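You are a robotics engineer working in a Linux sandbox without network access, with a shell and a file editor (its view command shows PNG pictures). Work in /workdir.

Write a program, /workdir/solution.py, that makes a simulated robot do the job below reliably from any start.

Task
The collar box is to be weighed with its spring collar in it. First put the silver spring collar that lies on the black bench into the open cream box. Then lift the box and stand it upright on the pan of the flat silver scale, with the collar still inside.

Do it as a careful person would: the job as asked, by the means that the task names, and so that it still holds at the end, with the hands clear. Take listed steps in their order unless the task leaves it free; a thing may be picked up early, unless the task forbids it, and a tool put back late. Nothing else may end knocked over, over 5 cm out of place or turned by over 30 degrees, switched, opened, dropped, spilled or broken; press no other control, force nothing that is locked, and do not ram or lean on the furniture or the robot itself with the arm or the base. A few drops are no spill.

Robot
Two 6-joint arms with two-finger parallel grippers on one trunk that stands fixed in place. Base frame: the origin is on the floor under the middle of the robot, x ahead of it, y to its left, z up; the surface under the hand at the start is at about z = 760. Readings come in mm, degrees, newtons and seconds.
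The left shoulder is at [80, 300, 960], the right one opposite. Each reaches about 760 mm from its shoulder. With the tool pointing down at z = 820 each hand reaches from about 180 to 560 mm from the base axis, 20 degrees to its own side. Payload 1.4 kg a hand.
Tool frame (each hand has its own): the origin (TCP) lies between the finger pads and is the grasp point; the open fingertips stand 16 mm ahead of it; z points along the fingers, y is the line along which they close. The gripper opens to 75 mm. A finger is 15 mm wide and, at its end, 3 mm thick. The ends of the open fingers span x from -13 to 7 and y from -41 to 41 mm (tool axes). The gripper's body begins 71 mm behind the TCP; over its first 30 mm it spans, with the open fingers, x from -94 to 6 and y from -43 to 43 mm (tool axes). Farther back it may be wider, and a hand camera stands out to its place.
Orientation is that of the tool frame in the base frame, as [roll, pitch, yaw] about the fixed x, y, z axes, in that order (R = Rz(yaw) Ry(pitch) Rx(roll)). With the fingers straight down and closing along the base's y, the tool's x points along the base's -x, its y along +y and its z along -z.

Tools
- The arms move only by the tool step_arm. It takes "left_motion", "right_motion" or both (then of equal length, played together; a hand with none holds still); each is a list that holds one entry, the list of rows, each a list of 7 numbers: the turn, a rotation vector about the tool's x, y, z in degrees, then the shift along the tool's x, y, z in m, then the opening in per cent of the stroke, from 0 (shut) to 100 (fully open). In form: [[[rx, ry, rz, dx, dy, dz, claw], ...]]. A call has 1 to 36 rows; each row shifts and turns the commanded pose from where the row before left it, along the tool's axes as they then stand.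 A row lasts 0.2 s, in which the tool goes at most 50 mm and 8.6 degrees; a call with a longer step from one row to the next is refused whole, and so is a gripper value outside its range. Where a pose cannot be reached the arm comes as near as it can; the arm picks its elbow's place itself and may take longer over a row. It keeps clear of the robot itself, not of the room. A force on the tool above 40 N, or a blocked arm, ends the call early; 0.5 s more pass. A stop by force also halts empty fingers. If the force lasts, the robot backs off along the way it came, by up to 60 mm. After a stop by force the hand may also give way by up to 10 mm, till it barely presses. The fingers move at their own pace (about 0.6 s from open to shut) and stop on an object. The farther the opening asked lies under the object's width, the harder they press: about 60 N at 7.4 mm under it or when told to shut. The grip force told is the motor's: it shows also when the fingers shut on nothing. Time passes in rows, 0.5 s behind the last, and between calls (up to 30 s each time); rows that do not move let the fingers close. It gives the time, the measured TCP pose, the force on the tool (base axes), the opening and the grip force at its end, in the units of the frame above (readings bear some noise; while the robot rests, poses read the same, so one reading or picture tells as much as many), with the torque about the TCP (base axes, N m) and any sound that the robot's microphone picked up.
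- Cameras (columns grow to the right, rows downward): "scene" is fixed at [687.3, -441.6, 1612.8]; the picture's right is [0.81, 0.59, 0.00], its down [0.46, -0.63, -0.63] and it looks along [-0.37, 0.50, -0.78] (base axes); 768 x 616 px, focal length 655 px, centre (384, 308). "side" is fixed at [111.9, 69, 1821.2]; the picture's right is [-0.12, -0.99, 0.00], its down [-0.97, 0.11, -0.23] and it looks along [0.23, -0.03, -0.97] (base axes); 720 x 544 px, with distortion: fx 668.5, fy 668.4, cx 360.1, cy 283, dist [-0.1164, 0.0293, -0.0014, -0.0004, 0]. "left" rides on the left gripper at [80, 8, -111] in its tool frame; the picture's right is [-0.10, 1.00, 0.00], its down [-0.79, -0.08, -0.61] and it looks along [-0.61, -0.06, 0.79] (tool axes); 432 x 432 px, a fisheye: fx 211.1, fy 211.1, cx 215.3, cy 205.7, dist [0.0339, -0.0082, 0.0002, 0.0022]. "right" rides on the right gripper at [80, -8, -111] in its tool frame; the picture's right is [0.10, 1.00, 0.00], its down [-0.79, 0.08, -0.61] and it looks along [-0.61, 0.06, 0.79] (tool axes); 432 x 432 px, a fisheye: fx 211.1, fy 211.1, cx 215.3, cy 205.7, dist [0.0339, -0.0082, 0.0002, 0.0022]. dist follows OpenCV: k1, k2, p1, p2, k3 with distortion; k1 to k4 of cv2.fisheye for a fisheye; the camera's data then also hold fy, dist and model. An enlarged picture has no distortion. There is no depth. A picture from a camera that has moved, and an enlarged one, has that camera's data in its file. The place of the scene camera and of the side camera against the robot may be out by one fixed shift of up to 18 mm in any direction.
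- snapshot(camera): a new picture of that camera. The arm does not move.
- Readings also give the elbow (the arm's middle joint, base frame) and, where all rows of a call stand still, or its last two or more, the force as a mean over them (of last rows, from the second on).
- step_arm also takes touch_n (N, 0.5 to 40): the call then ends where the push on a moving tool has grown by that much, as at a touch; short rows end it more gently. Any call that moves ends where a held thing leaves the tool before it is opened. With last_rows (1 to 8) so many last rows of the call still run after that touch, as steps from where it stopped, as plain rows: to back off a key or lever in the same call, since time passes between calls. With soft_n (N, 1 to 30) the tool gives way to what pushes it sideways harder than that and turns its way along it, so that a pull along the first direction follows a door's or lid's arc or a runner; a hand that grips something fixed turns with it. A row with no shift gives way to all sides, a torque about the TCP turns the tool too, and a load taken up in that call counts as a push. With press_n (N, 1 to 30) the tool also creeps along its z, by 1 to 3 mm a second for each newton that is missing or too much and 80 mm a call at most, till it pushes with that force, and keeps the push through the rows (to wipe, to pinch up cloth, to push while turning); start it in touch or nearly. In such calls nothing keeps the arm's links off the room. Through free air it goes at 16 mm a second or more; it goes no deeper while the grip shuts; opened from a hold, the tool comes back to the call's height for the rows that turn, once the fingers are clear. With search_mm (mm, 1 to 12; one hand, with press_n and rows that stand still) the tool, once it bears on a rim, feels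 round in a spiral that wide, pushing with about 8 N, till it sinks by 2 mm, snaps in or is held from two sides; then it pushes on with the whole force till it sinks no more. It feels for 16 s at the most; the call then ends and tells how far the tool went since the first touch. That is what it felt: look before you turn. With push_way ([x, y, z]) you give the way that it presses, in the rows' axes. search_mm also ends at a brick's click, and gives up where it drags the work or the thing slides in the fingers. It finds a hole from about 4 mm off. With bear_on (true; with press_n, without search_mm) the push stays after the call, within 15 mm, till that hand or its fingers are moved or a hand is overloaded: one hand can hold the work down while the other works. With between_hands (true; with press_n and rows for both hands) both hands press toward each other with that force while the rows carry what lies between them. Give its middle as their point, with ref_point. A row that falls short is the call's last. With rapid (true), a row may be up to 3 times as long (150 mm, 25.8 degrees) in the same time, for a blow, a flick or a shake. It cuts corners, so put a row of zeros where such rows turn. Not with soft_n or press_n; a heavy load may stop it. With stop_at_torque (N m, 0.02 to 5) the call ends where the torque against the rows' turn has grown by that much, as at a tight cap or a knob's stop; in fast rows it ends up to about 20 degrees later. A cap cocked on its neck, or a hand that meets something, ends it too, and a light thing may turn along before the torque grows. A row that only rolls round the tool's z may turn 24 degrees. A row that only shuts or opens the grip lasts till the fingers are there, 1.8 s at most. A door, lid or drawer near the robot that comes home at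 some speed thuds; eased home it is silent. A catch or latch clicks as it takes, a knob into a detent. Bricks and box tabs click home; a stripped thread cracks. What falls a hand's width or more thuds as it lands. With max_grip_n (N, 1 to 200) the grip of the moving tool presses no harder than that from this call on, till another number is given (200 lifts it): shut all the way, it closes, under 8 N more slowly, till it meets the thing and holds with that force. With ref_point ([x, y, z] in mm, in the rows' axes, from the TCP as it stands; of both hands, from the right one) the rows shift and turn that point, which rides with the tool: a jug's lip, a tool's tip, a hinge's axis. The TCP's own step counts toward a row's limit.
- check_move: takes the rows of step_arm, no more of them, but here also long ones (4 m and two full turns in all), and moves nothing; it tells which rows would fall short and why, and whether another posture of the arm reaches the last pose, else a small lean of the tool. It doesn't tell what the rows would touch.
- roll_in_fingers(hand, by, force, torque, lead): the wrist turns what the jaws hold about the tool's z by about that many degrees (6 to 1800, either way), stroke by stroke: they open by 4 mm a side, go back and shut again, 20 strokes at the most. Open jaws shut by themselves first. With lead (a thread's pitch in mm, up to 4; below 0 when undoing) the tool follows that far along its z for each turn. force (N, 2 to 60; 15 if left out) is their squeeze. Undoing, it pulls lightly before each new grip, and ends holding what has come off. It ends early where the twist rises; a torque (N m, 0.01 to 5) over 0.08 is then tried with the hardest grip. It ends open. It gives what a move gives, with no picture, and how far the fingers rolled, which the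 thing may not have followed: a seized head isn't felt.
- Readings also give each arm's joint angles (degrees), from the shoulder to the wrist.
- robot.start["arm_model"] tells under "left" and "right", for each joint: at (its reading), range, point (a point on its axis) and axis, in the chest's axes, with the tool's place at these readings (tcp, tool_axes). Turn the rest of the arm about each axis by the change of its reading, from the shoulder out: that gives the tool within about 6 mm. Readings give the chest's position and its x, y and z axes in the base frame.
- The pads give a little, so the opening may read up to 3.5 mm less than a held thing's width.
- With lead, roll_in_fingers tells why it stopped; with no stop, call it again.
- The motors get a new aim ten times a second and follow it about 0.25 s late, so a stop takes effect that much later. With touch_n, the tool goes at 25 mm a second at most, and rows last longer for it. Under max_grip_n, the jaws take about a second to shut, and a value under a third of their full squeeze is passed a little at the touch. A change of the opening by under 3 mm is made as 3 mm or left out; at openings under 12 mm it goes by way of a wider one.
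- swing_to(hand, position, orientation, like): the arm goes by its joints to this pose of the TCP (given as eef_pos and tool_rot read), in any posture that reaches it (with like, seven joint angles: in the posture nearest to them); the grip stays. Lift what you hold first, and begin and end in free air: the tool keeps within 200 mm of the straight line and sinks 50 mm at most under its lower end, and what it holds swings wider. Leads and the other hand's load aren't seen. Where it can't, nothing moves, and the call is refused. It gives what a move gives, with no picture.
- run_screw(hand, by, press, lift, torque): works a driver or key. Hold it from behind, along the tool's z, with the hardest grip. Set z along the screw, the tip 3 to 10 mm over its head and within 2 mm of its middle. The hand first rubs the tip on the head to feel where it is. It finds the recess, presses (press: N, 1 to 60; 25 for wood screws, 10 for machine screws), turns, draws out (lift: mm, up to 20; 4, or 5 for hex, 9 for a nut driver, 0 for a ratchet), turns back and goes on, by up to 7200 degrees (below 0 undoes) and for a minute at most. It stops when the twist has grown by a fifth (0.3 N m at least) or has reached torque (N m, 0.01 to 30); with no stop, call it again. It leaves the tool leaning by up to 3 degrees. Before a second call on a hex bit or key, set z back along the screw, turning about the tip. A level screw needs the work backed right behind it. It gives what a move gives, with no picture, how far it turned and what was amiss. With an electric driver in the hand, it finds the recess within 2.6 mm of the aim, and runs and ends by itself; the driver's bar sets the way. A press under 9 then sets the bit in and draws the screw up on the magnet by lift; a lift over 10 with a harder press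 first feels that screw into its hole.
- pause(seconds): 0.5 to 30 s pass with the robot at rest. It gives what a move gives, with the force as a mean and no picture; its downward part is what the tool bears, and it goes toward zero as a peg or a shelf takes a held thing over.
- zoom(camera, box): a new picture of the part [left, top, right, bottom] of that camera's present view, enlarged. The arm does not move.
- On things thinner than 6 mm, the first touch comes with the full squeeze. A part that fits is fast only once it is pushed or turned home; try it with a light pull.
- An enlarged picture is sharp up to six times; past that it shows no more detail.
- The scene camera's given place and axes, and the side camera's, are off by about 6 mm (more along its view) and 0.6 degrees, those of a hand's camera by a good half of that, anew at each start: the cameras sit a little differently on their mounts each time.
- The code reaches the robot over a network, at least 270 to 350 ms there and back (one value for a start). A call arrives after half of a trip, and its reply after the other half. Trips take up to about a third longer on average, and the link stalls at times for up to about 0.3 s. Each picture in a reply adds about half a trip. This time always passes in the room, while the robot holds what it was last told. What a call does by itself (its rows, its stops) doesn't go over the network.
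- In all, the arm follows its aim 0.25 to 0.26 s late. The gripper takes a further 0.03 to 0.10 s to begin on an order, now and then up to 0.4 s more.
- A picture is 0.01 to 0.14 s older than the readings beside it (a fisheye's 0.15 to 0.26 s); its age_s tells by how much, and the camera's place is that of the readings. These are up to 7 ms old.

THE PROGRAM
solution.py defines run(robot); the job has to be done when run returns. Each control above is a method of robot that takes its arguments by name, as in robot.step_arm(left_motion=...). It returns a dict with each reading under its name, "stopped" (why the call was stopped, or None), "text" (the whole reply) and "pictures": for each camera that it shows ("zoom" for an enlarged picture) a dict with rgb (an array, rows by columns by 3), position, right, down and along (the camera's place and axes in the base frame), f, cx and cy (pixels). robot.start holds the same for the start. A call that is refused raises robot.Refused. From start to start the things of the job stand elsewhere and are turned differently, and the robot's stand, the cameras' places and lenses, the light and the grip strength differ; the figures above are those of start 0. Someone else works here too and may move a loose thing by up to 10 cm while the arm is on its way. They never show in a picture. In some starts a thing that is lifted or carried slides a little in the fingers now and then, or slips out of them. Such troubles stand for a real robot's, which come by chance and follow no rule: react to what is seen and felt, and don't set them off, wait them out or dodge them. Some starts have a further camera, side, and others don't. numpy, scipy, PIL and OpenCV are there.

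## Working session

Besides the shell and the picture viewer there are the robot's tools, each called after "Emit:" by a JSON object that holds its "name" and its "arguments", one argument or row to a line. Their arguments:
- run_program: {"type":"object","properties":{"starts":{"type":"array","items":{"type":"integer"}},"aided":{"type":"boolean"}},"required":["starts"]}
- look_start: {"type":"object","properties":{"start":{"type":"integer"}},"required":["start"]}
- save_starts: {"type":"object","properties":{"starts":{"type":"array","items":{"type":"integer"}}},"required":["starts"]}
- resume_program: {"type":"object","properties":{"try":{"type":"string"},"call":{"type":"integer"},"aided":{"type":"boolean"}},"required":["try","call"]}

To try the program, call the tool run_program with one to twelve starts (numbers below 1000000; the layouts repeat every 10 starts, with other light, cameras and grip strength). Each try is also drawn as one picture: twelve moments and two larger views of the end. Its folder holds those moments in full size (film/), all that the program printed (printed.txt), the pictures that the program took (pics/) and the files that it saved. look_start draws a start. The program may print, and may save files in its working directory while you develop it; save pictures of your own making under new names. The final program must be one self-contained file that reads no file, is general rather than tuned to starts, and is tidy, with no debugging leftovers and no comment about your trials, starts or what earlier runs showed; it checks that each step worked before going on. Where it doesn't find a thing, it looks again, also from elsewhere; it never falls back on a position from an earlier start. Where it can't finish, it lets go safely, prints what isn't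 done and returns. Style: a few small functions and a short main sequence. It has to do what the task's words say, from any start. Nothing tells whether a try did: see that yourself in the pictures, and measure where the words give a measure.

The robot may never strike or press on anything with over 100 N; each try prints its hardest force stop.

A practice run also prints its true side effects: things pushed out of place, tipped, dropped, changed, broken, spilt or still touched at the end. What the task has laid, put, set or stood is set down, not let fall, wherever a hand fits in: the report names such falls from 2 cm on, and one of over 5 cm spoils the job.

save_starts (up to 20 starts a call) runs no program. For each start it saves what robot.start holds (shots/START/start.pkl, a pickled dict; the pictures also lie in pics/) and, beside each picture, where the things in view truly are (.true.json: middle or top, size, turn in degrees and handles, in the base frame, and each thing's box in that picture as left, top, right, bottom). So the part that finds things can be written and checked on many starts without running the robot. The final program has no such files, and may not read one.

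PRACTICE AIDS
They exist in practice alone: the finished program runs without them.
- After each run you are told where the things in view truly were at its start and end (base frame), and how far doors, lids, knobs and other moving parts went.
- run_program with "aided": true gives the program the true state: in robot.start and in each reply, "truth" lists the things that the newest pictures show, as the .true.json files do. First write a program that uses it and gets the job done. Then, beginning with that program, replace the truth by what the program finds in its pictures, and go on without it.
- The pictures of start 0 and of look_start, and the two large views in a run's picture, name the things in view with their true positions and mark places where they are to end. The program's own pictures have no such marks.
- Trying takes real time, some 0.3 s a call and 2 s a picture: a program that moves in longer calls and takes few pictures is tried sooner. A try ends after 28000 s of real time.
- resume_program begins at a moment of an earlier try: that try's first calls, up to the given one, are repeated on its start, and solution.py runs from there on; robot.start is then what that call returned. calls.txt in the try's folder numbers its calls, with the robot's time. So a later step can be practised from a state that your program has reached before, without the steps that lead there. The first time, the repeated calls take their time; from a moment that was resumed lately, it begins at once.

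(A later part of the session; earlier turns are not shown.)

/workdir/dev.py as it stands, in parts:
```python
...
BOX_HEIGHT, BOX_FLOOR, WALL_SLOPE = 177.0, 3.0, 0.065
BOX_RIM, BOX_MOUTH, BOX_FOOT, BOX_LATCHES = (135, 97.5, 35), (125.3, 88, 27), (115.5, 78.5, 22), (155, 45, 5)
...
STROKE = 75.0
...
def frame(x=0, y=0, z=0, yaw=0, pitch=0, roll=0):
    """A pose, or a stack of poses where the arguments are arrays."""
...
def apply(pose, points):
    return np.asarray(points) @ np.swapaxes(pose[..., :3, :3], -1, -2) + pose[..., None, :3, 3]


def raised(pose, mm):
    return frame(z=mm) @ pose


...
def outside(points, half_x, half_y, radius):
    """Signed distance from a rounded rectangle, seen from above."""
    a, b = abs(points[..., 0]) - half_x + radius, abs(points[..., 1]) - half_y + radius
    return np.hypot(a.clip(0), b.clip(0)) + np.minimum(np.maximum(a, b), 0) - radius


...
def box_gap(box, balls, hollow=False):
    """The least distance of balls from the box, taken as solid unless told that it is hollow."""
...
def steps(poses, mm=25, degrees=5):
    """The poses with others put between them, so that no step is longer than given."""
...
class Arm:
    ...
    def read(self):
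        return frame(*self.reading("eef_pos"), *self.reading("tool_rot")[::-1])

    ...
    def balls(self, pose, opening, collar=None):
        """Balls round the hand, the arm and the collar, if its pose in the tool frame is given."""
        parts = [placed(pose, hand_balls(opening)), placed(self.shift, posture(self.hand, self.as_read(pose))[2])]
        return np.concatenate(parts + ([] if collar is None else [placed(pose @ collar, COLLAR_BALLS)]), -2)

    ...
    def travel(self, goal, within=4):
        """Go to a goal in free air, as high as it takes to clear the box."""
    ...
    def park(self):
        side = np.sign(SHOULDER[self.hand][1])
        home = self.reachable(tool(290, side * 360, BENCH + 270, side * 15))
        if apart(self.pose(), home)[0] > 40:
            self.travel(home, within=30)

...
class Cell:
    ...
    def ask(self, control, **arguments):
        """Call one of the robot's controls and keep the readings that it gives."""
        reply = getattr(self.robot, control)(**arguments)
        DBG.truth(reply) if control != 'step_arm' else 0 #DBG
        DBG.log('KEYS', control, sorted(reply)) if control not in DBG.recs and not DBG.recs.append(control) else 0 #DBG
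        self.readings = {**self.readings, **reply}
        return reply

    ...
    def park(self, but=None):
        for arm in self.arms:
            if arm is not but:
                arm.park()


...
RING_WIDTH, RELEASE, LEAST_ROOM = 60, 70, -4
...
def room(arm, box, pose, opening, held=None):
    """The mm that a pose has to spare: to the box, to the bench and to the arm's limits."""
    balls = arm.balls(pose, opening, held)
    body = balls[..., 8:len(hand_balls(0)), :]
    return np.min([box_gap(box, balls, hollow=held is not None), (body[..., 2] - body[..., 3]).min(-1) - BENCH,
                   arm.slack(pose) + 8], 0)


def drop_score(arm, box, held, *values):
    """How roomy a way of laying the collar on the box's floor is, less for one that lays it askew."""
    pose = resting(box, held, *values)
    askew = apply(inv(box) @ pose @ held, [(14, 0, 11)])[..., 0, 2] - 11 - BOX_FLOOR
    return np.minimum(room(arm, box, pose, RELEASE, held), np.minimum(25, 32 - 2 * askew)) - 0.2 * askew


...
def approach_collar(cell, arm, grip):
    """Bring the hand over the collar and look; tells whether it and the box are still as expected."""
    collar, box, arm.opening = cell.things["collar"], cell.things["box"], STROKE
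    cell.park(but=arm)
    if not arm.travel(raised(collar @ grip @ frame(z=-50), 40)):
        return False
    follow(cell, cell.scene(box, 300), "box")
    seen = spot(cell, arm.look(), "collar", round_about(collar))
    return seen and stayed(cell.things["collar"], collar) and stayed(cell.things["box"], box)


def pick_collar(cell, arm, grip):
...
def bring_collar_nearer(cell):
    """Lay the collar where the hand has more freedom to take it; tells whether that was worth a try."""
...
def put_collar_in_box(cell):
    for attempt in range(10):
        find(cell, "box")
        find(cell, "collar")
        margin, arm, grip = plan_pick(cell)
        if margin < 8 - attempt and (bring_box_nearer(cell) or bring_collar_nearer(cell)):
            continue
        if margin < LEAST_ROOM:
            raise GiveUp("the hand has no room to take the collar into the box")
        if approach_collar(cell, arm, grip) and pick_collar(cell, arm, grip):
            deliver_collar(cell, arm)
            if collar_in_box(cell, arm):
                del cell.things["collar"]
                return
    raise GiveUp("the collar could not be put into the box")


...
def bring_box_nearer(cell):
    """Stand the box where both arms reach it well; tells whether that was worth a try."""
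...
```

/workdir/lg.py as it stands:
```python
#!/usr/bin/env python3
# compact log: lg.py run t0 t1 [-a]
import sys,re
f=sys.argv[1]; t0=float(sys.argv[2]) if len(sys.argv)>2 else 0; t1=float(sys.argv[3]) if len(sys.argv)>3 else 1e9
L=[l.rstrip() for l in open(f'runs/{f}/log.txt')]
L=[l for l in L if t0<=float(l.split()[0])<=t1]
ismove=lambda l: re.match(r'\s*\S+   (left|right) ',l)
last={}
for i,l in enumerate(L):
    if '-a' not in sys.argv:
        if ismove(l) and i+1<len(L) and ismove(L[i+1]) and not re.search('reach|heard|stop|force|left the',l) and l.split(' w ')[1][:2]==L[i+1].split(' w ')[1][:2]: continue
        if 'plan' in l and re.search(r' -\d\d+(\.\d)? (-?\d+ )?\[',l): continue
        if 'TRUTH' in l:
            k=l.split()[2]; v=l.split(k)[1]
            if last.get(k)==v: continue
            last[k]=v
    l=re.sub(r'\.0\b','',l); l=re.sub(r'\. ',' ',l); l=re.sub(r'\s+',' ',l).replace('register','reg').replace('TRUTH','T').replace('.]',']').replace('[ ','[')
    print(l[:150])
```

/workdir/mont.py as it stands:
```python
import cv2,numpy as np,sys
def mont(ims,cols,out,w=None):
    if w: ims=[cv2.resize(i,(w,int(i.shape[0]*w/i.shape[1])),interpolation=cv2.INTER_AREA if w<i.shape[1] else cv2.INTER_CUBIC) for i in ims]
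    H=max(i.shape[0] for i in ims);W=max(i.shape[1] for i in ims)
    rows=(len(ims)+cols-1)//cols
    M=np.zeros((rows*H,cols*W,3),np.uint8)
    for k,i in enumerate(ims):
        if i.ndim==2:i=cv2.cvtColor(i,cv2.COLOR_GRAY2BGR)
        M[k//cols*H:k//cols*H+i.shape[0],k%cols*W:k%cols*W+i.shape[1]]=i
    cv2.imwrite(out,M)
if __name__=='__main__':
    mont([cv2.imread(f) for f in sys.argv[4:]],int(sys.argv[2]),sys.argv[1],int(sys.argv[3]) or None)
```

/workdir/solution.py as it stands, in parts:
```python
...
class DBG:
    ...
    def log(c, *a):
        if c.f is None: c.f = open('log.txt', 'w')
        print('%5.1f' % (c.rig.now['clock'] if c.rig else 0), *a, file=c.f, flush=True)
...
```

```bash
cd /workdir; ./lg.py 013_start135 51 82 | cut -c1-200 | head -70; ls runs/013_start135 | head -60
```

```text
 51.4 left 19 [287 360 1039 | 15.2 6.5 -0.8] F [-4 -3 -2] w 49.6 0
 51.4 T box [593, -38, 848] 11 0 760
 51.4 T collar [585, -275, 771] 73 0 759
 51.4 fit 11 box [592 -32 760 | 10.6 0 0] -> [594 -33 760 | 11.7 -0 -0.1] 0.88 zoom vis 1.00
 51.4 fit 12 collar [578 -308 760 | 75.3 0 0] -> [585 -306 759 | 73.8 0 0] 0.77 zoom vis 1.00
 51.4 pick plan right 0 0 -3.7 [17 10 1 -22 -30 80 15 -13]
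 51.4 pick plan right 180 0 10.3 [9 34 4 51 8 16 41 4]
 51.4 to [584 -273 860 | -102.2 32.7 13.8]
 68.6 right 2 [586 -265 886 | -100.9 29.1 13.3] F [-12 -9 24] w 75 0
 68.6 fit 13 box [594 -33 760 | 11.7 -0 -0.1] -> [594 -33 760 | 11.8 0 -0.1] 0.84 zoom vis 0.94
 68.6 follow box 1 0.86
 68.6 reg [-1.4 -0.3 5.2 0.4 0.4 0.5] 385 381
 68.6 fit 14 collar [455 -436 760 | -106.2 0 0] -> [455 -436 760 | -106.2 0 0] 0.00 hand vis 0.00
 68.6 fit 15 collar [492 -436 760 | -106.2 0 0] -> [492 -436 760 | -106.2 0 0] 0.00 hand vis 0.00
 68.6 fit 16 collar [530 -436 760 | -106.2 0 0] -> [530 -436 760 | -106.2 0 0] 0.00 hand vis 0.00
 68.6 to [290 -360 1030 | -15 3.2 0]
 80.2 right 4 [287 -360 1030 | -14.7 3.3 -0.1] F [-6 1 -4] w 75 0
 80.2 T box [593, -37, 848] 11 0 760
 80.2 T scale [561, 190, 769] -90 0 760
 80.2 fit 17 box [592 -32 760 | 11.7 0 0] -> [594 -33 760 | 11.8 -0 -0.1] 0.88 zoom vis 1.00
 80.2 fit 18 collar [578 -308 760 | 75.3 0 0] -> [585 -306 759 | 73.9 0 0] 0.77 zoom vis 1.00
 80.2 pick plan right 0 0 -4.9 [20 7 1 -67 -15 25 17 3]
 80.2 pick plan right 180 0 10.2 [11 34 4 51 4 14 41 2]
 80.2 to [584 -273 860 | -100.1 32.7 12.1]
calls.txt
film
film.png
fit01.pkl
fit01_box.jpg
fit02.pkl
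fit02_fingers.jpg
fit03.pkl
fit03_fingers.jpg
fit04.pkl
fit04_box.jpg
fit05.pkl
fit05_collar.jpg
fit06.pkl
fit06_scale.jpg
fit07.pkl
fit07_box.jpg
fit08.pkl
fit08_box.jpg
fit09.pkl
fit09_box.jpg
fit10.pkl
fit10_box.jpg
fit11.pkl
fit11_box.jpg
fit12.pkl
fit12_collar.jpg
fit13.pkl
fit13_box.jpg
fit14.pkl
fit14_collar.jpg
fit15.pkl
fit15_collar.jpg
fit16.pkl
fit16_collar.jpg
fit17.pkl
fit17_box.jpg
fit18.pkl
fit18_collar.jpg
fit19.pkl
fit19_box.jpg
fit20.pkl
fit20_collar.jpg
fit21.pkl
fit21_collar.jpg
fit22.pkl
fit22_collar.jpg
fit23.pkl
fit23_box.jpg
fit24.pkl
fit24_collar.jpg
fit25.pkl
fit25_box.jpg
fit26.pkl
fit26_collar.jpg
fit27.pkl
fit27_collar.jpg
fit28.pkl
fit28_collar.jpg
fit29.pkl
```

```bash
cd /workdir; ls runs/013_start135/pics | head -40; ls runs/013_start135/film; grep -n "" runs/013_start135/calls.txt | sed -n 20,50p | cut -c1-200; ./lg.py 013_start135 51 69 -a | cut -c1-250 | head -30
```

```text
000_left.json
000_left.png
000_right.json
000_right.png
000_scene.json
000_scene.png
000_side.json
000_side.png
004_scene.json
004_scene.png
005_zoom.json
005_zoom.png
006_scene.json
006_scene.png
007_zoom.json
007_zoom.png
008_scene.json
008_scene.png
009_zoom.json
009_zoom.png
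010_scene.json
010_scene.png
011_zoom.json
011_zoom.png
014_left.json
014_left.png
015_zoom.json
015_zoom.png
024_zoom.json
024_zoom.png
033_scene.json
033_scene.png
034_zoom.json
034_zoom.png
035_scene.json
035_scene.png
036_zoom.json
036_zoom.png
041_zoom.json
041_zoom.png
00_0s.png
01_11s.png
02_36s.png
03_54s.png
04_82s.png
05_111s.png
06_148s.png
07_176s.png
08_209s.png
09_244s.png
10_287s.png
11_317s.png
20:20 36.5 s zoom
21:21 38.5 s step_arm
22:22 40.2 s step_arm
23:23 42.5 s step_arm
24:24 44.2 s step_arm
25:25 46.7 s step_arm
26:26 51.4 s step_arm
27:27 51.7 s snapshot
28:28 52.8 s zoom
29:29 53.6 s snapshot
30:30 58.0 s zoom
31:31 66.1 s step_arm
32:32 67.4 s step_arm
33:33 68.6 s step_arm
34:34 69.0 s zoom
35:35 69.7 s snapshot
36:36 78.6 s step_arm
37:37 80.2 s step_arm
38:38 80.6 s snapshot
39:39 81.6 s zoom
40:40 82.4 s snapshot
41:41 86.6 s zoom
42:42 94.7 s step_arm
43:43 96.3 s step_arm
44:44 97.6 s step_arm
45:45 98.0 s zoom
46:46 98.7 s snapshot
47:47 107.5 s step_arm
48:48 109.1 s step_arm
49:49 109.5 s snapshot
50:50 110.5 s zoom
 51.4 left 19 [287 360 1039 | 15.2 6.5 -0.8] F [-4 -3 -2] w 49.6 0
 51.4 T box [593, -38, 848] 11 0 760
 51.4 T collar [585, -275, 771] 73 0 759
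 51.4 fit 11 box [592 -32 760 | 10.6 0 0] -> [594 -33 760 | 11.7 -0 -0.1] 0.88 zoom vis 1.00
 51.4 fit 12 collar [578 -308 760 | 75.3 0 0] -> [585 -306 759 | 73.8 0 0] 0.77 zoom vis 1.00
 51.4 pick plan right 0 0 -3.7 [17 10 1 -22 -30 80 15 -13]
 51.4 pick plan right 180 0 10.3 [9 34 4 51 8 16 41 4]
 51.4 to [584 -273 860 | -102.2 32.7 13.8]
 66.1 right 32 [585 -267 894 | -102.9 30.1 16.3] F [-10 -4 6] w 75 0.1
 67.4 right 2 [586 -266 889 | -100.7 29.7 13.8] F [-10 -6 16] w 75 0
 68.6 right 2 [586 -265 886 | -100.9 29.1 13.3] F [-12 -9 24] w 75 0
 68.6 fit 13 box [594 -33 760 | 11.7 -0 -0.1] -> [594 -33 760 | 11.8 0 -0.1] 0.84 zoom vis 0.94
 68.6 follow box 1 0.86
 68.6 reg [-1.4 -0.3 5.2 0.4 0.4 0.5] 385 381
 68.6 fit 14 collar [455 -436 760 | -106.2 0 0] -> [455 -436 760 | -106.2 0 0] 0.00 hand vis 0.00
 68.6 fit 15 collar [492 -436 760 | -106.2 0 0] -> [492 -436 760 | -106.2 0 0] 0.00 hand vis 0.00
 68.6 fit 16 collar [530 -436 760 | -106.2 0 0] -> [530 -436 760 | -106.2 0 0] 0.00 hand vis 0.00
 68.6 to [290 -360 1030 | -15 3.2 0]
```

View /workdir/runs/013_start135/film.png

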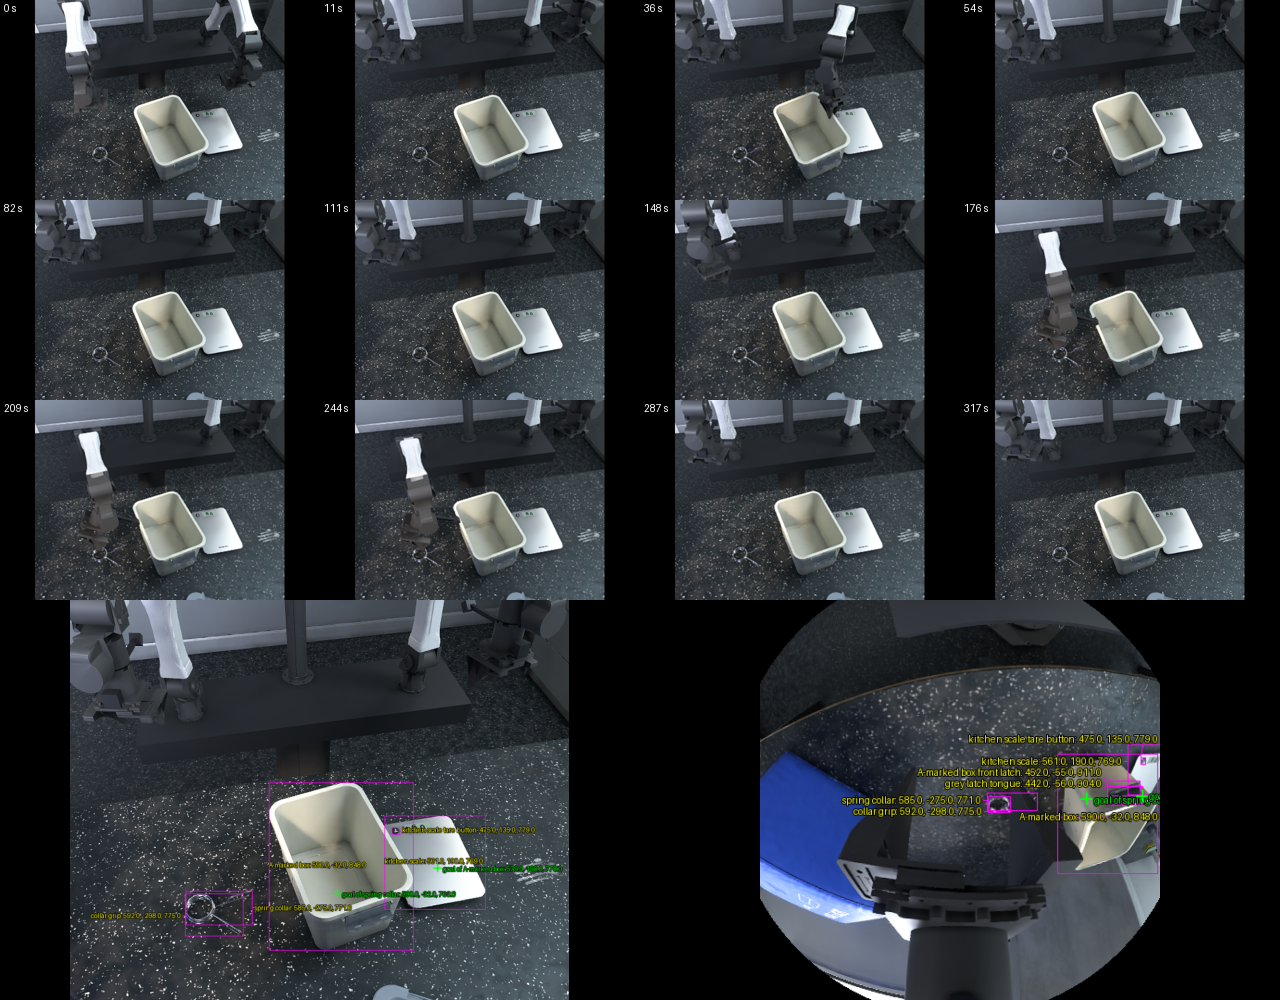

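```bash
cd /workdir; ls runs/013_start135/pics | grep right | head; python3 - <<'E'
from PIL import Image
import glob
a=Image.open('runs/013_start135/film/07_176s.png'); print(a.size)
z=sorted(glob.glob('runs/013_start135/pics/*right.png')); print(z)
E
python3 mont.py v/a.png 2 640 runs/013_start135/pics/041_zoom.png runs/013_start135/pics/042_right.png runs/013_start135/film/07_176s.png runs/013_start135/film/08_209s.png
```

```text
000_right.json
000_right.png
042_right.json
042_right.png
055_right.json
055_right.png
068_right.json
068_right.png
088_right.json
088_right.png
(640, 400)
['runs/013_start135/pics/000_right.png', 'runs/013_start135/pics/042_right.png', 'runs/013_start135/pics/055_right.png', 'runs/013_start135/pics/068_right.png', 'runs/013_start135/pics/088_right.png', 'runs/013_start135/pics/104_right.png', 'runs/013_start135/pics/120_right.png', 'runs/013_start135/pics/137_right.png', 'runs/013_start135/pics/152_right.png']
```

View /workdir/v/a.png

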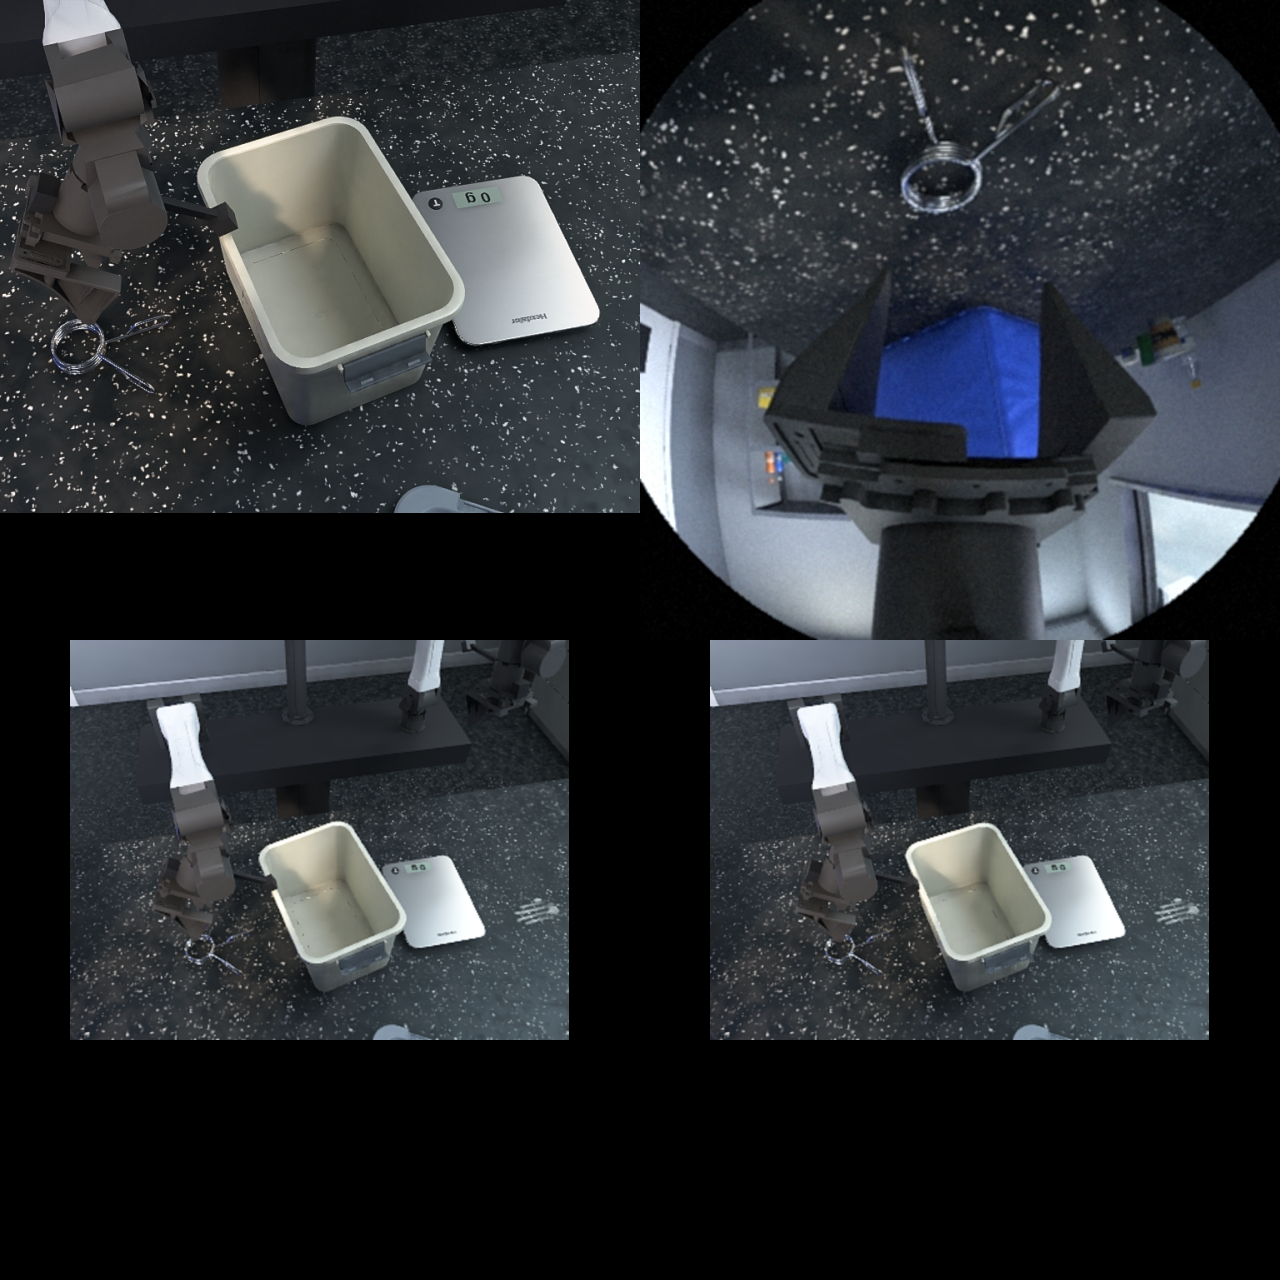

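```bash
cd /workdir; grep -n "out of reach" runs/013_start135/log.txt | cut -c1-420; ./lg.py 013_start135 126 152 -a | grep -v " fit \| reg " | cut -c1-260; grep -l "out of reach" runs/01[0-3]*/log.txt; grep -h "out of reach" runs/01[0-3]*/log.txt | sed 's/.*out of reach/OOR/' | cut -c1-140 | sed 's/[0-9]\+/N/g' | sort | uniq -c
```

```text
115:148.5   right 36 [409 -322 1050 | -50.3 11.9 -1.1] F [-4. -0. -3.] w 75.0 0.1  ['right hand out of reach, approached as far as the arm can: row 9 (row 9: joint 4 at its end (1 is at the shoulder); short by 16.0 mm and 4.0 degrees)']
126.2 right 2 [586 -265 884 | -99.3 28.2 11.2] F [-13 -6 28] w 75 0.1
126.2 follow box 1 0.85
126.2 to [290 -360 1030 | -15 4.2 0]
137.3 right 34 [293 -398 993 | -14.2 16.6 8.9] F [4 -2 1] w 75 0.2
138.8 right 3 [284 -368 1033 | -12.4 4.4 0.2] F [-5 1 -4] w 75 0.2
138.8 pick plan right 0 0 -1.6 [2 21 -1 -36 -48 86 20 -2]
138.8 pick plan right 180 0 10.7 [8 35 5 57 4 9 41 4]
138.8 to [585 -272 860 | -103.8 33.2 14.1]
148.5 right 36 [409 -322 1050 | -50.3 11.9 -1.1] F [-4 -0 -3] w 75 0.1 ['right hand out of reach, approached as far as the arm can: row 9 (row 9: join
148.5 NOTE lost 278 90
148.5 to [290 -360 1030 | -15 4.2 0]
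151.4 right 10 [293 -359 1034 | -15.5 5 -0.5] F [2 1 3] w 75 0
151.4 pick plan right 0 0 -2.7 [-5 11 -4 -18 -35 76 13 -10]
151.4 pick plan right 180 0 10.3 [8 35 5 53 5 15 42 3]
151.4 to [585 -272 860 | -103.3 33.3 14.1]
runs/011_start117/log.txt
runs/013_start135/log.txt
      1 OOR, approached as far as the arm can: row N (row N: joint N at its end (N is at the shoulder); short by N.N mm and N.N degrees)']
     14 OOR, approached as far as the arm can: row N (row N: the arm is stretched; short by N.N mm and N.N degrees)']
```

```bash
cd /workdir; cp dev.py t/dev_v6.py; python3 - <<'E'
s=open('dev.py').read()
old='''    collar, box, arm.opening = cell.things["collar"], cell.things["box"], STROKE
    cell.park(but=arm)
    if not arm.travel(raised(collar @ grip @ frame(z=-50), 40)):
        return False
'''
new='''    collar, box, arm.opening = cell.things["collar"], cell.things["box"], STROKE
    for back in (50, 35, 20, 0):
        view = raised(collar @ grip @ frame(z=-back), 80 - 0.8 * back)
        if box_gap(box, arm.balls(steps([view, raised(collar @ grip, 32)], 10), STROKE)).min() > 15:
            break
    cell.park(but=arm)
    if not arm.travel(view):
        return False
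'''
assert old in s
s=s.replace(old,new)
old='''        if margin < 8 - attempt and (bring_box_nearer(cell) or bring_collar_nearer(cell)):
'''
new='''        awkward = margin < 8 - attempt or attempt == 5
        if awkward and (bring_box_nearer(cell) or bring_collar_nearer(cell)):
'''
assert old in s
s=s.replace(old,new)
s=s.replace('''        DBG.log('KEYS', control, sorted(reply)) if control not in DBG.recs and not DBG.recs.append(control) else 0 #DBG
''','')
open('dev.py','w').write(s)
E
cat mkf.sh; grep -n "^FAULTS" solution.py; cat faults.py; cat tr.py
```

```text
#!/bin/bash
# fault-injection build: ./mkf.sh 'FAULTS={...}'
cd /workdir; (cat dev.py dbg.py; echo "PLAN = '''$1'''"; cat faults.py) > solution.py; python3 -c "import solution"

LAY = np.array([(459,-160),(652,-229),(503,-215),(564,-164),(367,-209),(585,-275),(344,-239),(625,-284),(450,-442),(447,-321)])
exec(PLAN)
ST = {'n': {}, 'fault': None, 'split': None}
def _drop(arm):
    DBG.log('NOTE FAULT drop', DBG.p(arm.pose(), 1))
    for o in (100 if arm.collar is not None else 40, 0):
        arm.cell.readings = arm.cell.robot.step_arm(**{f"{arm.hand}_motion": [[[0,0,0,0,0,0,o]] * 3]})
def _fire(cell, fault, arm=None):
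    kind = fault[2]
    if kind == 'stale':
        DBG.log('NOTE FAULT stale', *fault[3:]); cell.things[fault[3]] = nudged(cell.things[fault[3]], fault[4], fault[5], 0, fault[6])
    elif kind == 'drop': _drop([a for a in cell.arms if a.taken_at is not None][0])
    elif kind == 'middrop': ST['split'] = fault[3]
    elif kind == 'blocked': ST['blocked'] = True
    elif kind == 'relay': find(cell, 'scale'); DBG.log('NOTE FAULT relay', bring_collar_nearer(cell)); find(cell, 'collar')
    elif kind == 'giveup': raise GiveUp('test')
def _wrap(name):
    f = globals()[name]
    def g(*a, **k):
        cell = a[0] if isinstance(a[0], Cell) else a[0].cell
        if ST['fault'] is None and 'collar' in cell.things:
            ST['fault'] = FAULTS.get(int(norm(LAY - apply(cell.things['collar'], [(32,0,0)])[0,:2], axis=1).argmin()), [])
        ST['n'][name] = ST['n'].get(name, 0) + 1
        for fault in ST['fault'] or []:
            if fault[:2] == (name, ST['n'][name]): _fire(cell, fault)
        return f(*a, **k)
    globals()[name] = g
for _n in ('plan_pick', 'deliver_collar', 'plan_drop', 'lower_collar', 'plan_carry', 'move_box', 'carry_box', 'next_stop'): _wrap(_n)
_send = Arm.send
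def _send2(self, aims):
    if ST['split'] is not None and len(aims) > 5:
        k, ST['split'] = int(len(aims) * ST['split']), None
        _send(self, aims[:k]); _drop(self); return _send(self, aims[k:])
    return _send(self, aims)
Arm.send = _send2
_settle = Arm.settle
def _settle2(self, *a, **k):
    r = _settle(self, *a, **k)
    return r and not ST.pop('blocked', False)
Arm.settle = _settle2
from tp import *
dev.approach_collar=lambda *a:True
dev.pick_collar=lambda *a:True
dev.find=lambda *a:0
def chain(cell):
    T=cell.things; out=''
    def pd(arm,pose): T['collar']=pose@inv(cell.g)
    dev.put_down=pd
    def ap(c,arm,g): cell.g=g; return True
    dev.approach_collar=ap
    for attempt in range(6):
        m,arm,g=plan_pick(cell); out+='%d'%m
        if m>=8-attempt: break
        if bring_box_nearer(cell): out+='B'
        elif bring_collar_nearer(cell): out+='C'
        else: break
    ok=m>=3
    del T['collar']
    s=plan_carry(cell,T['scale'],off_pan,25)[0]; out+='/%d'%s
    if s<=8 and bring_box_nearer(cell): s=plan_carry(cell,T['scale'],off_pan,25)[0]; out+='B%d'%s
    return out+('' if ok and s>0 else ' !!!')
def job3(k):
    r=np.random.default_rng(k)
    while True:
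        cell=layout(k%10); T=cell.things
        for n in T: T[n]=nudged(T[n],*r.uniform(-45,45,2),0,r.uniform(-1,1)*{'collar':180,'box':15,'scale':10}[n])
        n=list(T)[r.integers(3)]; d=r.uniform(0,6.28); T[n]=nudged(T[n],80*np.cos(d),80*np.sin(d),0)
        g=lambda a,sh,b:outside(apply(inv(T[a])@T[b],EDGES[b][:,0]),*sh).min()
        if g('box',BOX_RIM,'collar')>5 and g('box',BOX_RIM,'scale')>0 and g('scale',SCALE_TOP,'collar')>5: break
    d=' '.join('%s(%d %d %d)'%(n[0],*T[n][:2,3],heading(T[n][:3,0])) for n in T)
    return '%d %s %s'%(k,chain(cell),d)
if __name__=='__main__':
    import multiprocessing as mp
    with mp.Pool(2) as pool:
        R=pool.map(job3,range(int(sys.argv[1]),int(sys.argv[2])))
    print(len(R),'B',sum('B' in r for r in R),'C',sum('C' in r for r in R))
    for r in R:
        if '!!!' in r or 'C' in r: print(r)
```

```bash
cd /workdir; cat tp.py; grep -n "^PLAN" solution.py; cat dbg.py | head -60; nproc
```

```text
import os,pickle,time,sys
os.environ['OMP_NUM_THREADS']='1';os.environ['OPENBLAS_NUM_THREADS']='1'
from lib import truth,start
import dev
exec(open('dbg.py').read(),dev.__dict__)
from dev import *
np.set_printoptions(suppress=True,precision=1,linewidth=160)
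dev.DBG.log=classmethod(lambda c,*a:print('   ',*a) if '-v' in sys.argv else 0)
P=dev.DBG.p
def layout(i):
    t=truth(i);c=t['spring collar'];b=t['A-marked box'];k=t['kitchen scale']
    cell=Cell(type('R',(),{'start':start(i)}))
    cell.things=dict(collar=frame(*c['centre'][:2],BENCH,c['yaw'])@frame(-32,0,0),box=frame(*b['centre'][:2],BENCH,b['yaw']),scale=frame(*k['centre'][:2],BENCH,k['yaw']+90))
    return cell
def fake(cell,arm,grip,dest): cell.things['box']=dest(None)
dev.move_box=fake
def job(a):
    i,name,d,turn=a; cell=layout(i); T=cell.things
    T[name]=nudged(T[name],100*np.cos(np.radians(d)),100*np.sin(np.radians(d)),0,turn)
    for n,w in(('collar',8),('scale',-12)):
        if outside(apply(inv(T['box']@frame()),apply(T[n],EDGES[n][:,0])),*BOX_RIM).min()<w-12*(n=='collar'): return '  -   '
    out=''
    m=plan_pick(cell)[0]; out='%d'%m
    if m<8 and bring_box_nearer(cell): out+='>%d'%plan_pick(cell)[0]
    del T['collar']
    if name!='collar':
        s=plan_carry(cell,T['scale'],off_pan,25)[0]; out+='/%d'%s
        if s<=8 and bring_box_nearer(cell): out+='>%d'%plan_carry(cell,T['scale'],off_pan,25)[0]
    return out.center(6)
if __name__=='__main__':
    import multiprocessing as mp
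    with mp.Pool(2) as pool:
        for name in sys.argv[1].split(','):
            for i in range(10): print(name,i,*pool.map(job,[(i,name,d,0) for d in range(0,360,60)]),flush=True)
1123:PLAN = '''FAULTS={4:[("lower_collar",1,"drop"),("next_stop",3,"drop")],0:[("lower_collar",1,"blocked"),("next_stop",3,"blocked")],5:[("next_stop",1,"drop"),("plan_drop",1,"middrop",0.8)],9:[("plan_carry",1,"stale","box",-60,60,10),("next_stop",2,"blocked")],8:[("plan_drop",1,"stale","box",260,-60,0),("next_stop",4,"stale","scale",-50,50,10)]}'''

class DBG:
    n = 0; f = None; rig = None; recs = []
    @classmethod
    def log(c, *a):
        if c.f is None: c.f = open('log.txt', 'w')
        print('%5.1f' % (c.rig.now['clock'] if c.rig else 0), *a, file=c.f, flush=True)
    @staticmethod
    def p(T, tool=False):
        if T is None: return 'None'
        R = T[:3, :3] @ (np.diag([-1., 1, -1]) if tool else np.eye(3))
        r, p, y = Rotation.from_matrix(R).as_euler('xyz', degrees=True)
        return '[%.0f %.0f %.0f | %.1f %.1f %.1f]' % (*T[:3, 3], y, -p if tool else p, r)
    @classmethod
    def fit(c, name, pics, E, project, apply, a, b, match, spread, vis):
        c.n += 1
        ims = []
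        for p in pics:
            im = p['rgb'][:, :, ::-1].copy(); im[p['clear'] < .5] //= 2
            for T, col in ((a, (255, 0, 0)), (b, (0, 0, 255))):
                for u in project(p, apply(T, E[:, 0])):
                    if abs(u).max() < 1e4: cv2.circle(im, (int(round(u[0])), int(round(u[1]))), 1, col, -1)
            ims.append(cv2.resize(im, (im.shape[1] * 432 // im.shape[0], 432), interpolation=cv2.INTER_AREA))
        cv2.imwrite('fit%02d_%s.jpg' % (c.n, name), np.hstack(ims))
        import pickle
        pickle.dump((name, [{k: (v > .5 if k == 'clear' else v) for k, v in p.items() if k != 'grey'} for p in pics], a, b, spread), open('fit%02d.pkl' % c.n, 'wb'))
        c.log('fit', c.n, name, c.p(a), '->', c.p(b), '%.2f' % match, 'hand' if pics[-1].get('model') else 'zoom', 'vis %.2f' % vis)
    @classmethod
    def truth(c, reply):
        for t in reply.get('truth') or []:
            if 'size' in t and 'centre' in t and t['name'].split()[-1] in ('box', 'collar', 'scale') and 'soft' not in t['name']:
                s = (t['name'].split()[-1], t['centre'], t['yaw'], t['tilt'], t['foot_top_z'][0])
                if s not in c.recs[-6:]: c.recs.append(s); c.log('      TRUTH', *s)
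2
```

```bash
cd /workdir; sed -i "/DBG.truth(arm.cell.robot.snapshot(camera='scene'))/d" dev.py; time python3 ts.py 0 10 -a
```

```text
0 ok cr bl rows 241 c(484 -179 142) b(412 56 -176) s(346 290 0) | 
1 ok cr bl rows 269 c(681 -241 157) b(568 -27 10) s(530 228 0) | 
2 ok cr bl rows 251 c(535 -215 180) b(476 19 180) s(530 255 0) | 
3 ok cr bl rows 245 c(595 -162 -178) b(457 16 4) s(467 240 0) | 
4 ok cr bl rows 275 c(369 -177 -94) b(520 93 0) s(480 303 0) | 
5 ok br cr bl rows 357 c(575 -305 73) b(612 -34 12) s(561 190 0) | 
6 ok cr bl rows 244 c(374 -248 162) b(425 -21 -173) s(480 223 0) | 
7 ok cr bl rows 276 c(646 -260 -133) b(539 33 -8) s(597 290 0) | 
8 ok cr br rows 244 c(469 -416 -127) b(422 -238 -173) s(430 -2 0) | 
9 ok br cr bl rows 349 c(464 -294 -123) b(661 -121 89) s(559 190 0) | 
10 done
real	0m19.526s
user	0m31.824s
sys	0m1.105s
```

```bash
cd /workdir; time python3 ts.py 10 210 | cut -c1-260
```

```text
multiprocessing.pool.RemoteTraceback: 
"""
Traceback (most recent call last):
  File "/workdir/ts.py", line 78, in job
    try: cell.park(); dev.put_collar_in_box(cell); dev.stand_box_on_scale(cell)
                      ~~~~~~~~~~~~~~~~~~~~~^^^^^^
  File "/workdir/dev.py", line 893, in put_collar_in_box
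    deliver_collar(cell, arm)
    ~~~~~~~~~~~~~~^^^^^^^^^^^
  File "/workdir/dev.py", line 865, in deliver_collar
    lower_collar(arm, cell.things["box"] @ way)
    ~~~~~~~~~~~~^^^^^^^^^^^^^^^^^^^^^^^^^^^^^^^
  File "/workdir/dev.py", line 846, in lower_collar
    if not (arm.settle(part, 12, within) and arm.holds()):
            ~~~~~~~~~~^^^^^^^^^^^^^^^^^^
  File "/workdir/dev.py", line 501, in settle
    DBG.log('to', DBG.p(goals[-1], 1)) #DBG
                        ~~~~~^^^^
IndexError: index -1 is out of bounds for axis 0 with size 0
"""

The above exception was the direct cause of the following exception:

Traceback (most recent call last):
  File "/workdir/ts.py", line 86, in <module>
    for r,bad in pool.imap(job,range(int(sys.argv[1]),int(sys.argv[2]))):
                 ~~~~~~~~~^^^^^^^^^^^^^^^^^^^^^^^^^^^^^^^^^^^^^^^^^^^^^^
IndexError: index -1 is out of bounds for axis 0 with size 0

real	0m13.618s
user	0m25.602s
sys	0m1.033s
```

```bash
cd /workdir; python3 - <<'E'
s=open('dev.py').read()
old='''    askew = apply(inv(box) @ pose @ held, [(14, 0, 11)])[..., 0, 2] - 11 - BOX_FLOOR
    return np.minimum(room(arm, box, pose, RELEASE, held), np.minimum(25, 32 - 2 * askew)) - 0.2 * askew
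'''
new='''    middle = apply(inv(box) @ pose @ held, [(14, 0, 11)])[..., 0, :]
    askew, within = middle[..., 2] - 11 - BOX_FLOOR, -outside(middle, *BOX_FOOT)
    return np.min([room(arm, box, pose, RELEASE, held), within.clip(max=25), 32 - 2 * askew], 0) - 0.2 * askew
'''
assert old in s
s=s.replace(old,new)
open('dev.py','w').write(s)
E
time python3 ts.py 10 210 | cut -c1-260
```

```text
19 FAIL the collar could not be put into the box br br br br br br br br br br rows 854 c(462 -285 -134) b(711 -153 93) s(564 190 -3) | 
49 ok cr br bl rows 370 c(522 -340 -128) b(663 -117 79) s(564 199 0) | slack@deliver_collar/travel -4
51 ok br cr cr bl rows 401 c(763 -292 144) b(562 -21 5) s(536 232 -1) | bench@pick_collar -2
90 ok cr bl rows 248 c(435 -121 151) b(407 62 175) s(354 282 -3) | box@pick_collar 2; box@deliver_collar/travel 2
98 ok br cr cr bl rows 484 c(501 -375 -148) b(417 -246 -176) s(425 -11 -4) | box@deliver_collar/lower_collar -1
105 ok cr bl rows 354 c(499 -324 52) b(612 -36 6) s(568 190 2) | slack@approach_collar/travel -4; slack@deliver_collar/travel -4
138 FAIL the hand has no room to take the collar into the box bl cr rows 234 c(435 -367 -123) b(430 -230 -171) s(432 -8 -8) | 
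168 ok cr br rows 296 c(462 -421 -116) b(503 -289 178) s(432 0 -7) | slack@approach_collar/travel -13; slack@deliver_collar/travel -13
174 ok cr bl rows 322 c(377 -170 -72) b(518 85 0) s(584 318 6) | slack@approach_collar/travel -19
184 ok cr bl rows 299 c(317 -240 -74) b(524 99 -5) s(477 300 -5) | slack@approach_collar/travel -22; slack@pick_collar -10; slack@deliver_collar/travel -8
200 done
real	5m23.537s
user	10m31.384s
sys	0m7.073s
```

```bash
cd /workdir; for k in 19 138 184; do echo == $k; python3 -c "
import sys; sys.argv.append('-v')
import ts; print(ts.job($k))" | cut -c1-170 | head -42; done
```

```text
== 19
    to [290 -360 1030 | -15.0 5.0 0.0]
    to [290 360 1030 | 15.0 5.0 -0.0]
    pick plan right 0 0 -11.2 [ 29.  28.  -9. -63.  -1. -33.  30. -22.]
    pick plan right 0 180 -13.3 [ 26.  18.   1.  -5.  -3. 220.  29.  26.]
    pick plan right 180 0 -12.2 [-17.  49.  -5.   4. -30. -25.  48. -20.]
    pick plan right 180 180 -12.6 [  6.  21.   6. -67. -13. 189.  22.  31.]
    pick plan left 0 180 -16.9 [ 32.  57.   9. 100.  50. 166.  51.  28.]
    pick plan left 180 180 -28.2 [-41.  58. -13. 125.  -3. 273.  49. -56.]
    carry plan right 0 0 12 20 [-12.  34.   1.  -0. -83.]
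    carry plan right 0 180 7 18 [ 3.  6.  0. -0. 87.]
    carry plan left 0 0 -72 18 [101. -25.   2. -13. -13.]
    carry plan left 0 180 -41 2 [40. 48.  1.  2. 90.]
    to [622 -171 987 | 111.5 33.3 -32.5]
    to [622 -171 909 | 106.9 34.0 -24.1]
    to [622 -171 949 | 96.7 33.8 -6.0]
    grip [-12 91 149 | 13.5 34.0 -24.1]
    NOTE early True [-12 91 149 | 13.5 34.0 -24.1] 15
    to [290 -360 1030 | -15.0 5.0 0.0]
    pick plan right 0 0 -11.2 [ 29.  28.  -9. -63.  -1. -33.  30. -22.]
    pick plan right 0 180 -13.3 [ 26.  18.   1.  -5.  -3. 220.  29.  26.]
    pick plan right 180 0 -12.2 [-17.  49.  -5.   4. -30. -25.  48. -20.]
    pick plan right 180 180 -12.6 [  6.  21.   6. -67. -13. 189.  22.  31.]
    pick plan left 0 180 -16.9 [ 32.  57.   9. 100.  50. 166.  51.  28.]
    pick plan left 180 180 -28.2 [-41.  58. -13. 125.  -3. 273.  49. -56.]
    carry plan right 0 0 12 20 [-12.  34.   1.  -0. -83.]
    carry plan right 0 180 7 18 [ 3.  6.  0. -0. 87.]
    carry plan left 0 0 -72 18 [101. -25.   2. -13. -13.]
    carry plan left 0 180 -41 2 [40. 48.  1.  2. 90.]
    to [622 -171 987 | 111.5 33.3 -32.5]
    to [622 -171 909 | 106.9 34.0 -24.1]
    to [622 -171 949 | 96.7 33.8 -6.0]
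    grip [-12 91 149 | 13.5 34.0 -24.1]
    NOTE early True [-12 91 149 | 13.5 34.0 -24.1] 15
    to [290 -360 1030 | -15.0 5.0 0.0]
    pick plan right 0 0 -11.2 [ 29.  28.  -9. -63.  -1. -33.  30. -22.]
    pick plan right 0 180 -13.3 [ 26.  18.   1.  -5.  -3. 220.  29.  26.]
    pick plan right 180 0 -12.2 [-17.  49.  -5.   4. -30. -25.  48. -20.]
    pick plan right 180 180 -12.6 [  6.  21.   6. -67. -13. 189.  22.  31.]
    pick plan left 0 180 -16.9 [ 32.  57.   9. 100.  50. 166.  51.  28.]
    pick plan left 180 180 -28.2 [-41.  58. -13. 125.  -3. 273.  49. -56.]
    carry plan right 0 0 12 20 [-12.  34.   1.  -0. -83.]
    carry plan right 0 180 7 18 [ 3.  6.  0. -0. 87.]
== 138
    to [290 -360 1030 | -15.0 5.0 0.0]
    to [290 360 1030 | 15.0 5.0 -0.0]
    pick plan right 0 180 -2.0 [ -9. -21.  -4.  12.  31. 210.  -0. -11.]
    pick plan right 180 180 4.4 [ 25.  50.  -3. -54.  -3. 197.  42.   2.]
    pick plan left 0 0 -85.8 [-20.  51.  29. 111.   8.  -4.  42.  18.]
    pick plan left 0 180 -87.7 [-10.  57.  21. -18.  36. 164.  48. -33.]
    pick plan left 180 0 -91.4 [ 31. -22. -14. 176.   7. -46. -23.  -6.]
    pick plan left 180 180 -87.6 [ 30. -17. -23.  26.   8. 206. -32. -38.]
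    carry plan right 0 0 -144 -42 [ 45. -18.   1.   0. -17.]
    carry plan right 0 180 27 17 [43. 41.  0. -3.  0.]
    carry plan right 180 0 -3 16 [-44.  42.   1.   9.  72.]
    carry plan left 180 0 32 19 [-20.  40.   3.   1.  -0.]
    carry plan left 180 180 6 20 [-9. -9. 13. 22. 50.]
    to [397 -144 987 | 19.6 42.7 -16.5]
    to [397 -144 909 | 13.0 39.9 -6.5]
    to [397 -144 949 | 13.0 39.9 -6.5]
    grip [20 -91 149 | -175.8 39.9 -6.5]
    to [409 -70 949 | 13.0 39.9 -6.5]
    grip [20 -91 149 | -175.8 39.9 -6.5]
    to [457 -2 949 | 13.0 39.9 -6.5]
    grip [20 -91 149 | -175.8 39.9 -6.5]
    to [459 58 949 | 13.0 39.9 -6.5]
    grip [20 -91 149 | -175.8 39.9 -6.5]
    to [461 118 949 | 13.0 39.9 -6.5]
    grip [20 -91 149 | -175.8 39.9 -6.5]
    to [464 178 949 | 13.0 39.9 -6.5]
    grip [20 -91 149 | -175.8 39.9 -6.5]
    to [466 238 949 | 13.0 39.9 -6.5]
    grip [20 -91 149 | -175.8 39.9 -6.5]
    to [469 298 949 | 13.0 39.9 -6.5]
    grip [20 -91 149 | -175.8 39.9 -6.5]
    to [469 298 919 | 13.0 39.9 -6.5]
    to [290 360 1030 | 15.0 5.0 -0.0]
    pick plan right 0 180 -5.4 [ 12.  22.   7.  49.   3. 187.  27.  19.]
    pick plan right 180 180 -9.6 [-31.  44.  -3.  43.   8. 223.  38.  -3.]
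    pick plan left 0 180 -50.1 [ 21.  70.   4. -47.  21. 206.  58.  34.]
    pick plan left 180 180 -57.3 [ 16. -34. -20.  65. -97. 192. -27. -25.]
    carry plan right 0 0 -42 6 [ 64. -18.   3. -20. -19.]
    carry plan right 0 180 26 17 [43. 41.  1. -0.  1.]
    carry plan right 180 0 -85 -14 [-42.  55.   9.  23.  34.]
    carry plan left 0 0 -37 3 [ 27. -13.   5.  34.  31.]
    carry plan left 0 180 40 24 [ 2. 24.  0. -0.  1.]
== 184
    to [290 -360 1030 | -15.0 5.0 0.0]
    to [290 360 1030 | 15.0 5.0 -0.0]
    pick plan right 0 0 -3.4 [ 12.   7.   5. -80.  -7.  15.  10.  14.]
    pick plan right 180 0 12.3 [ 1. 39.  3. 49. 11. 17. 43.  7.]
    pick plan left 0 0 4.2 [22. 27.  4. 10.  1. 22. 18.  7.]
    pick plan left 180 0 -16.8 [-35. -21.  10.  -9. -72.  61. -10. -15.]
    to [331 -274 859 | 106.1 38.9 3.1]
    to [320 -245 812 | 106.1 38.9 3.1]
    to [320 -245 802 | 106.1 38.9 3.1]
    drop plan 13.0 [48. 11. 17. 43.  8.] [15. 20. 23. 24. 26. 28. 30. 32. 31. 30. 30.]
    to [581 107 1041 | 13.3 68.9 6.0]
    to [583 111 966 | 15.1 64.1 2.1]
    to [584 111 866 | 6.4 51.8 11.0]
    to [573 106 791 | 11.8 42.7 7.9]
    to [502 79 1007 | 40.7 43.0 0.0]
    NOTE in box 1.00
    to [290 -360 1030 | -15.0 5.0 0.0]
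    on scale? [65 -197 0 | 0.1 0.0 0.0] button 72
    carry plan right 0 0 -88 -30 [-28.  61.  19.   0.  92.]
    carry plan right 180 0 -113 -18 [ 76. -35.  55. -13.   5.]
    carry plan right 180 180 -50 -9 [54. 53. 47.  2. 26.]
    carry plan left 0 0 36 50 [ 0. 21. 19.  0. 93.]
    carry plan left 180 180 38 20 [  8.  32.  19.   1. -37.]
    to [508 9 987 | -7.2 35.4 3.8]
    to [508 9 909 | -8.4 31.8 5.9]
    to [508 9 949 | -8.4 31.8 5.9]
    grip [-8 -91 149 | -3.1 31.8 5.9]
    to [480 82 949 | -20.6 31.8 5.9]
    grip [-8 -91 149 | -3.1 31.8 5.9]
    to [486 155 949 | -32.9 31.8 5.9]
    grip [-8 -91 149 | -3.1 31.8 5.9]
    to [482 194 949 | -39.0 31.8 5.9]
    grip [-8 -91 149 | -3.1 31.8 5.9]
    to [430 238 949 | -45.2 31.8 5.9]
    grip [-8 -91 149 | -3.1 31.8 5.9]
    to [430 238 937 | -45.2 31.8 5.9]
    to [290 360 1030 | 15.0 5.0 -0.0]
    on scale? [19 1 18 | -36.7 0.0 0.0] button 21
('184 ok cr bl rows 299 c(317 -240 -74) b(524 99 -5) s(477 300 -5) | slack@approach_collar/travel -22; slack@pick_collar -10; slack@deliver_collar/travel -8', True)
```

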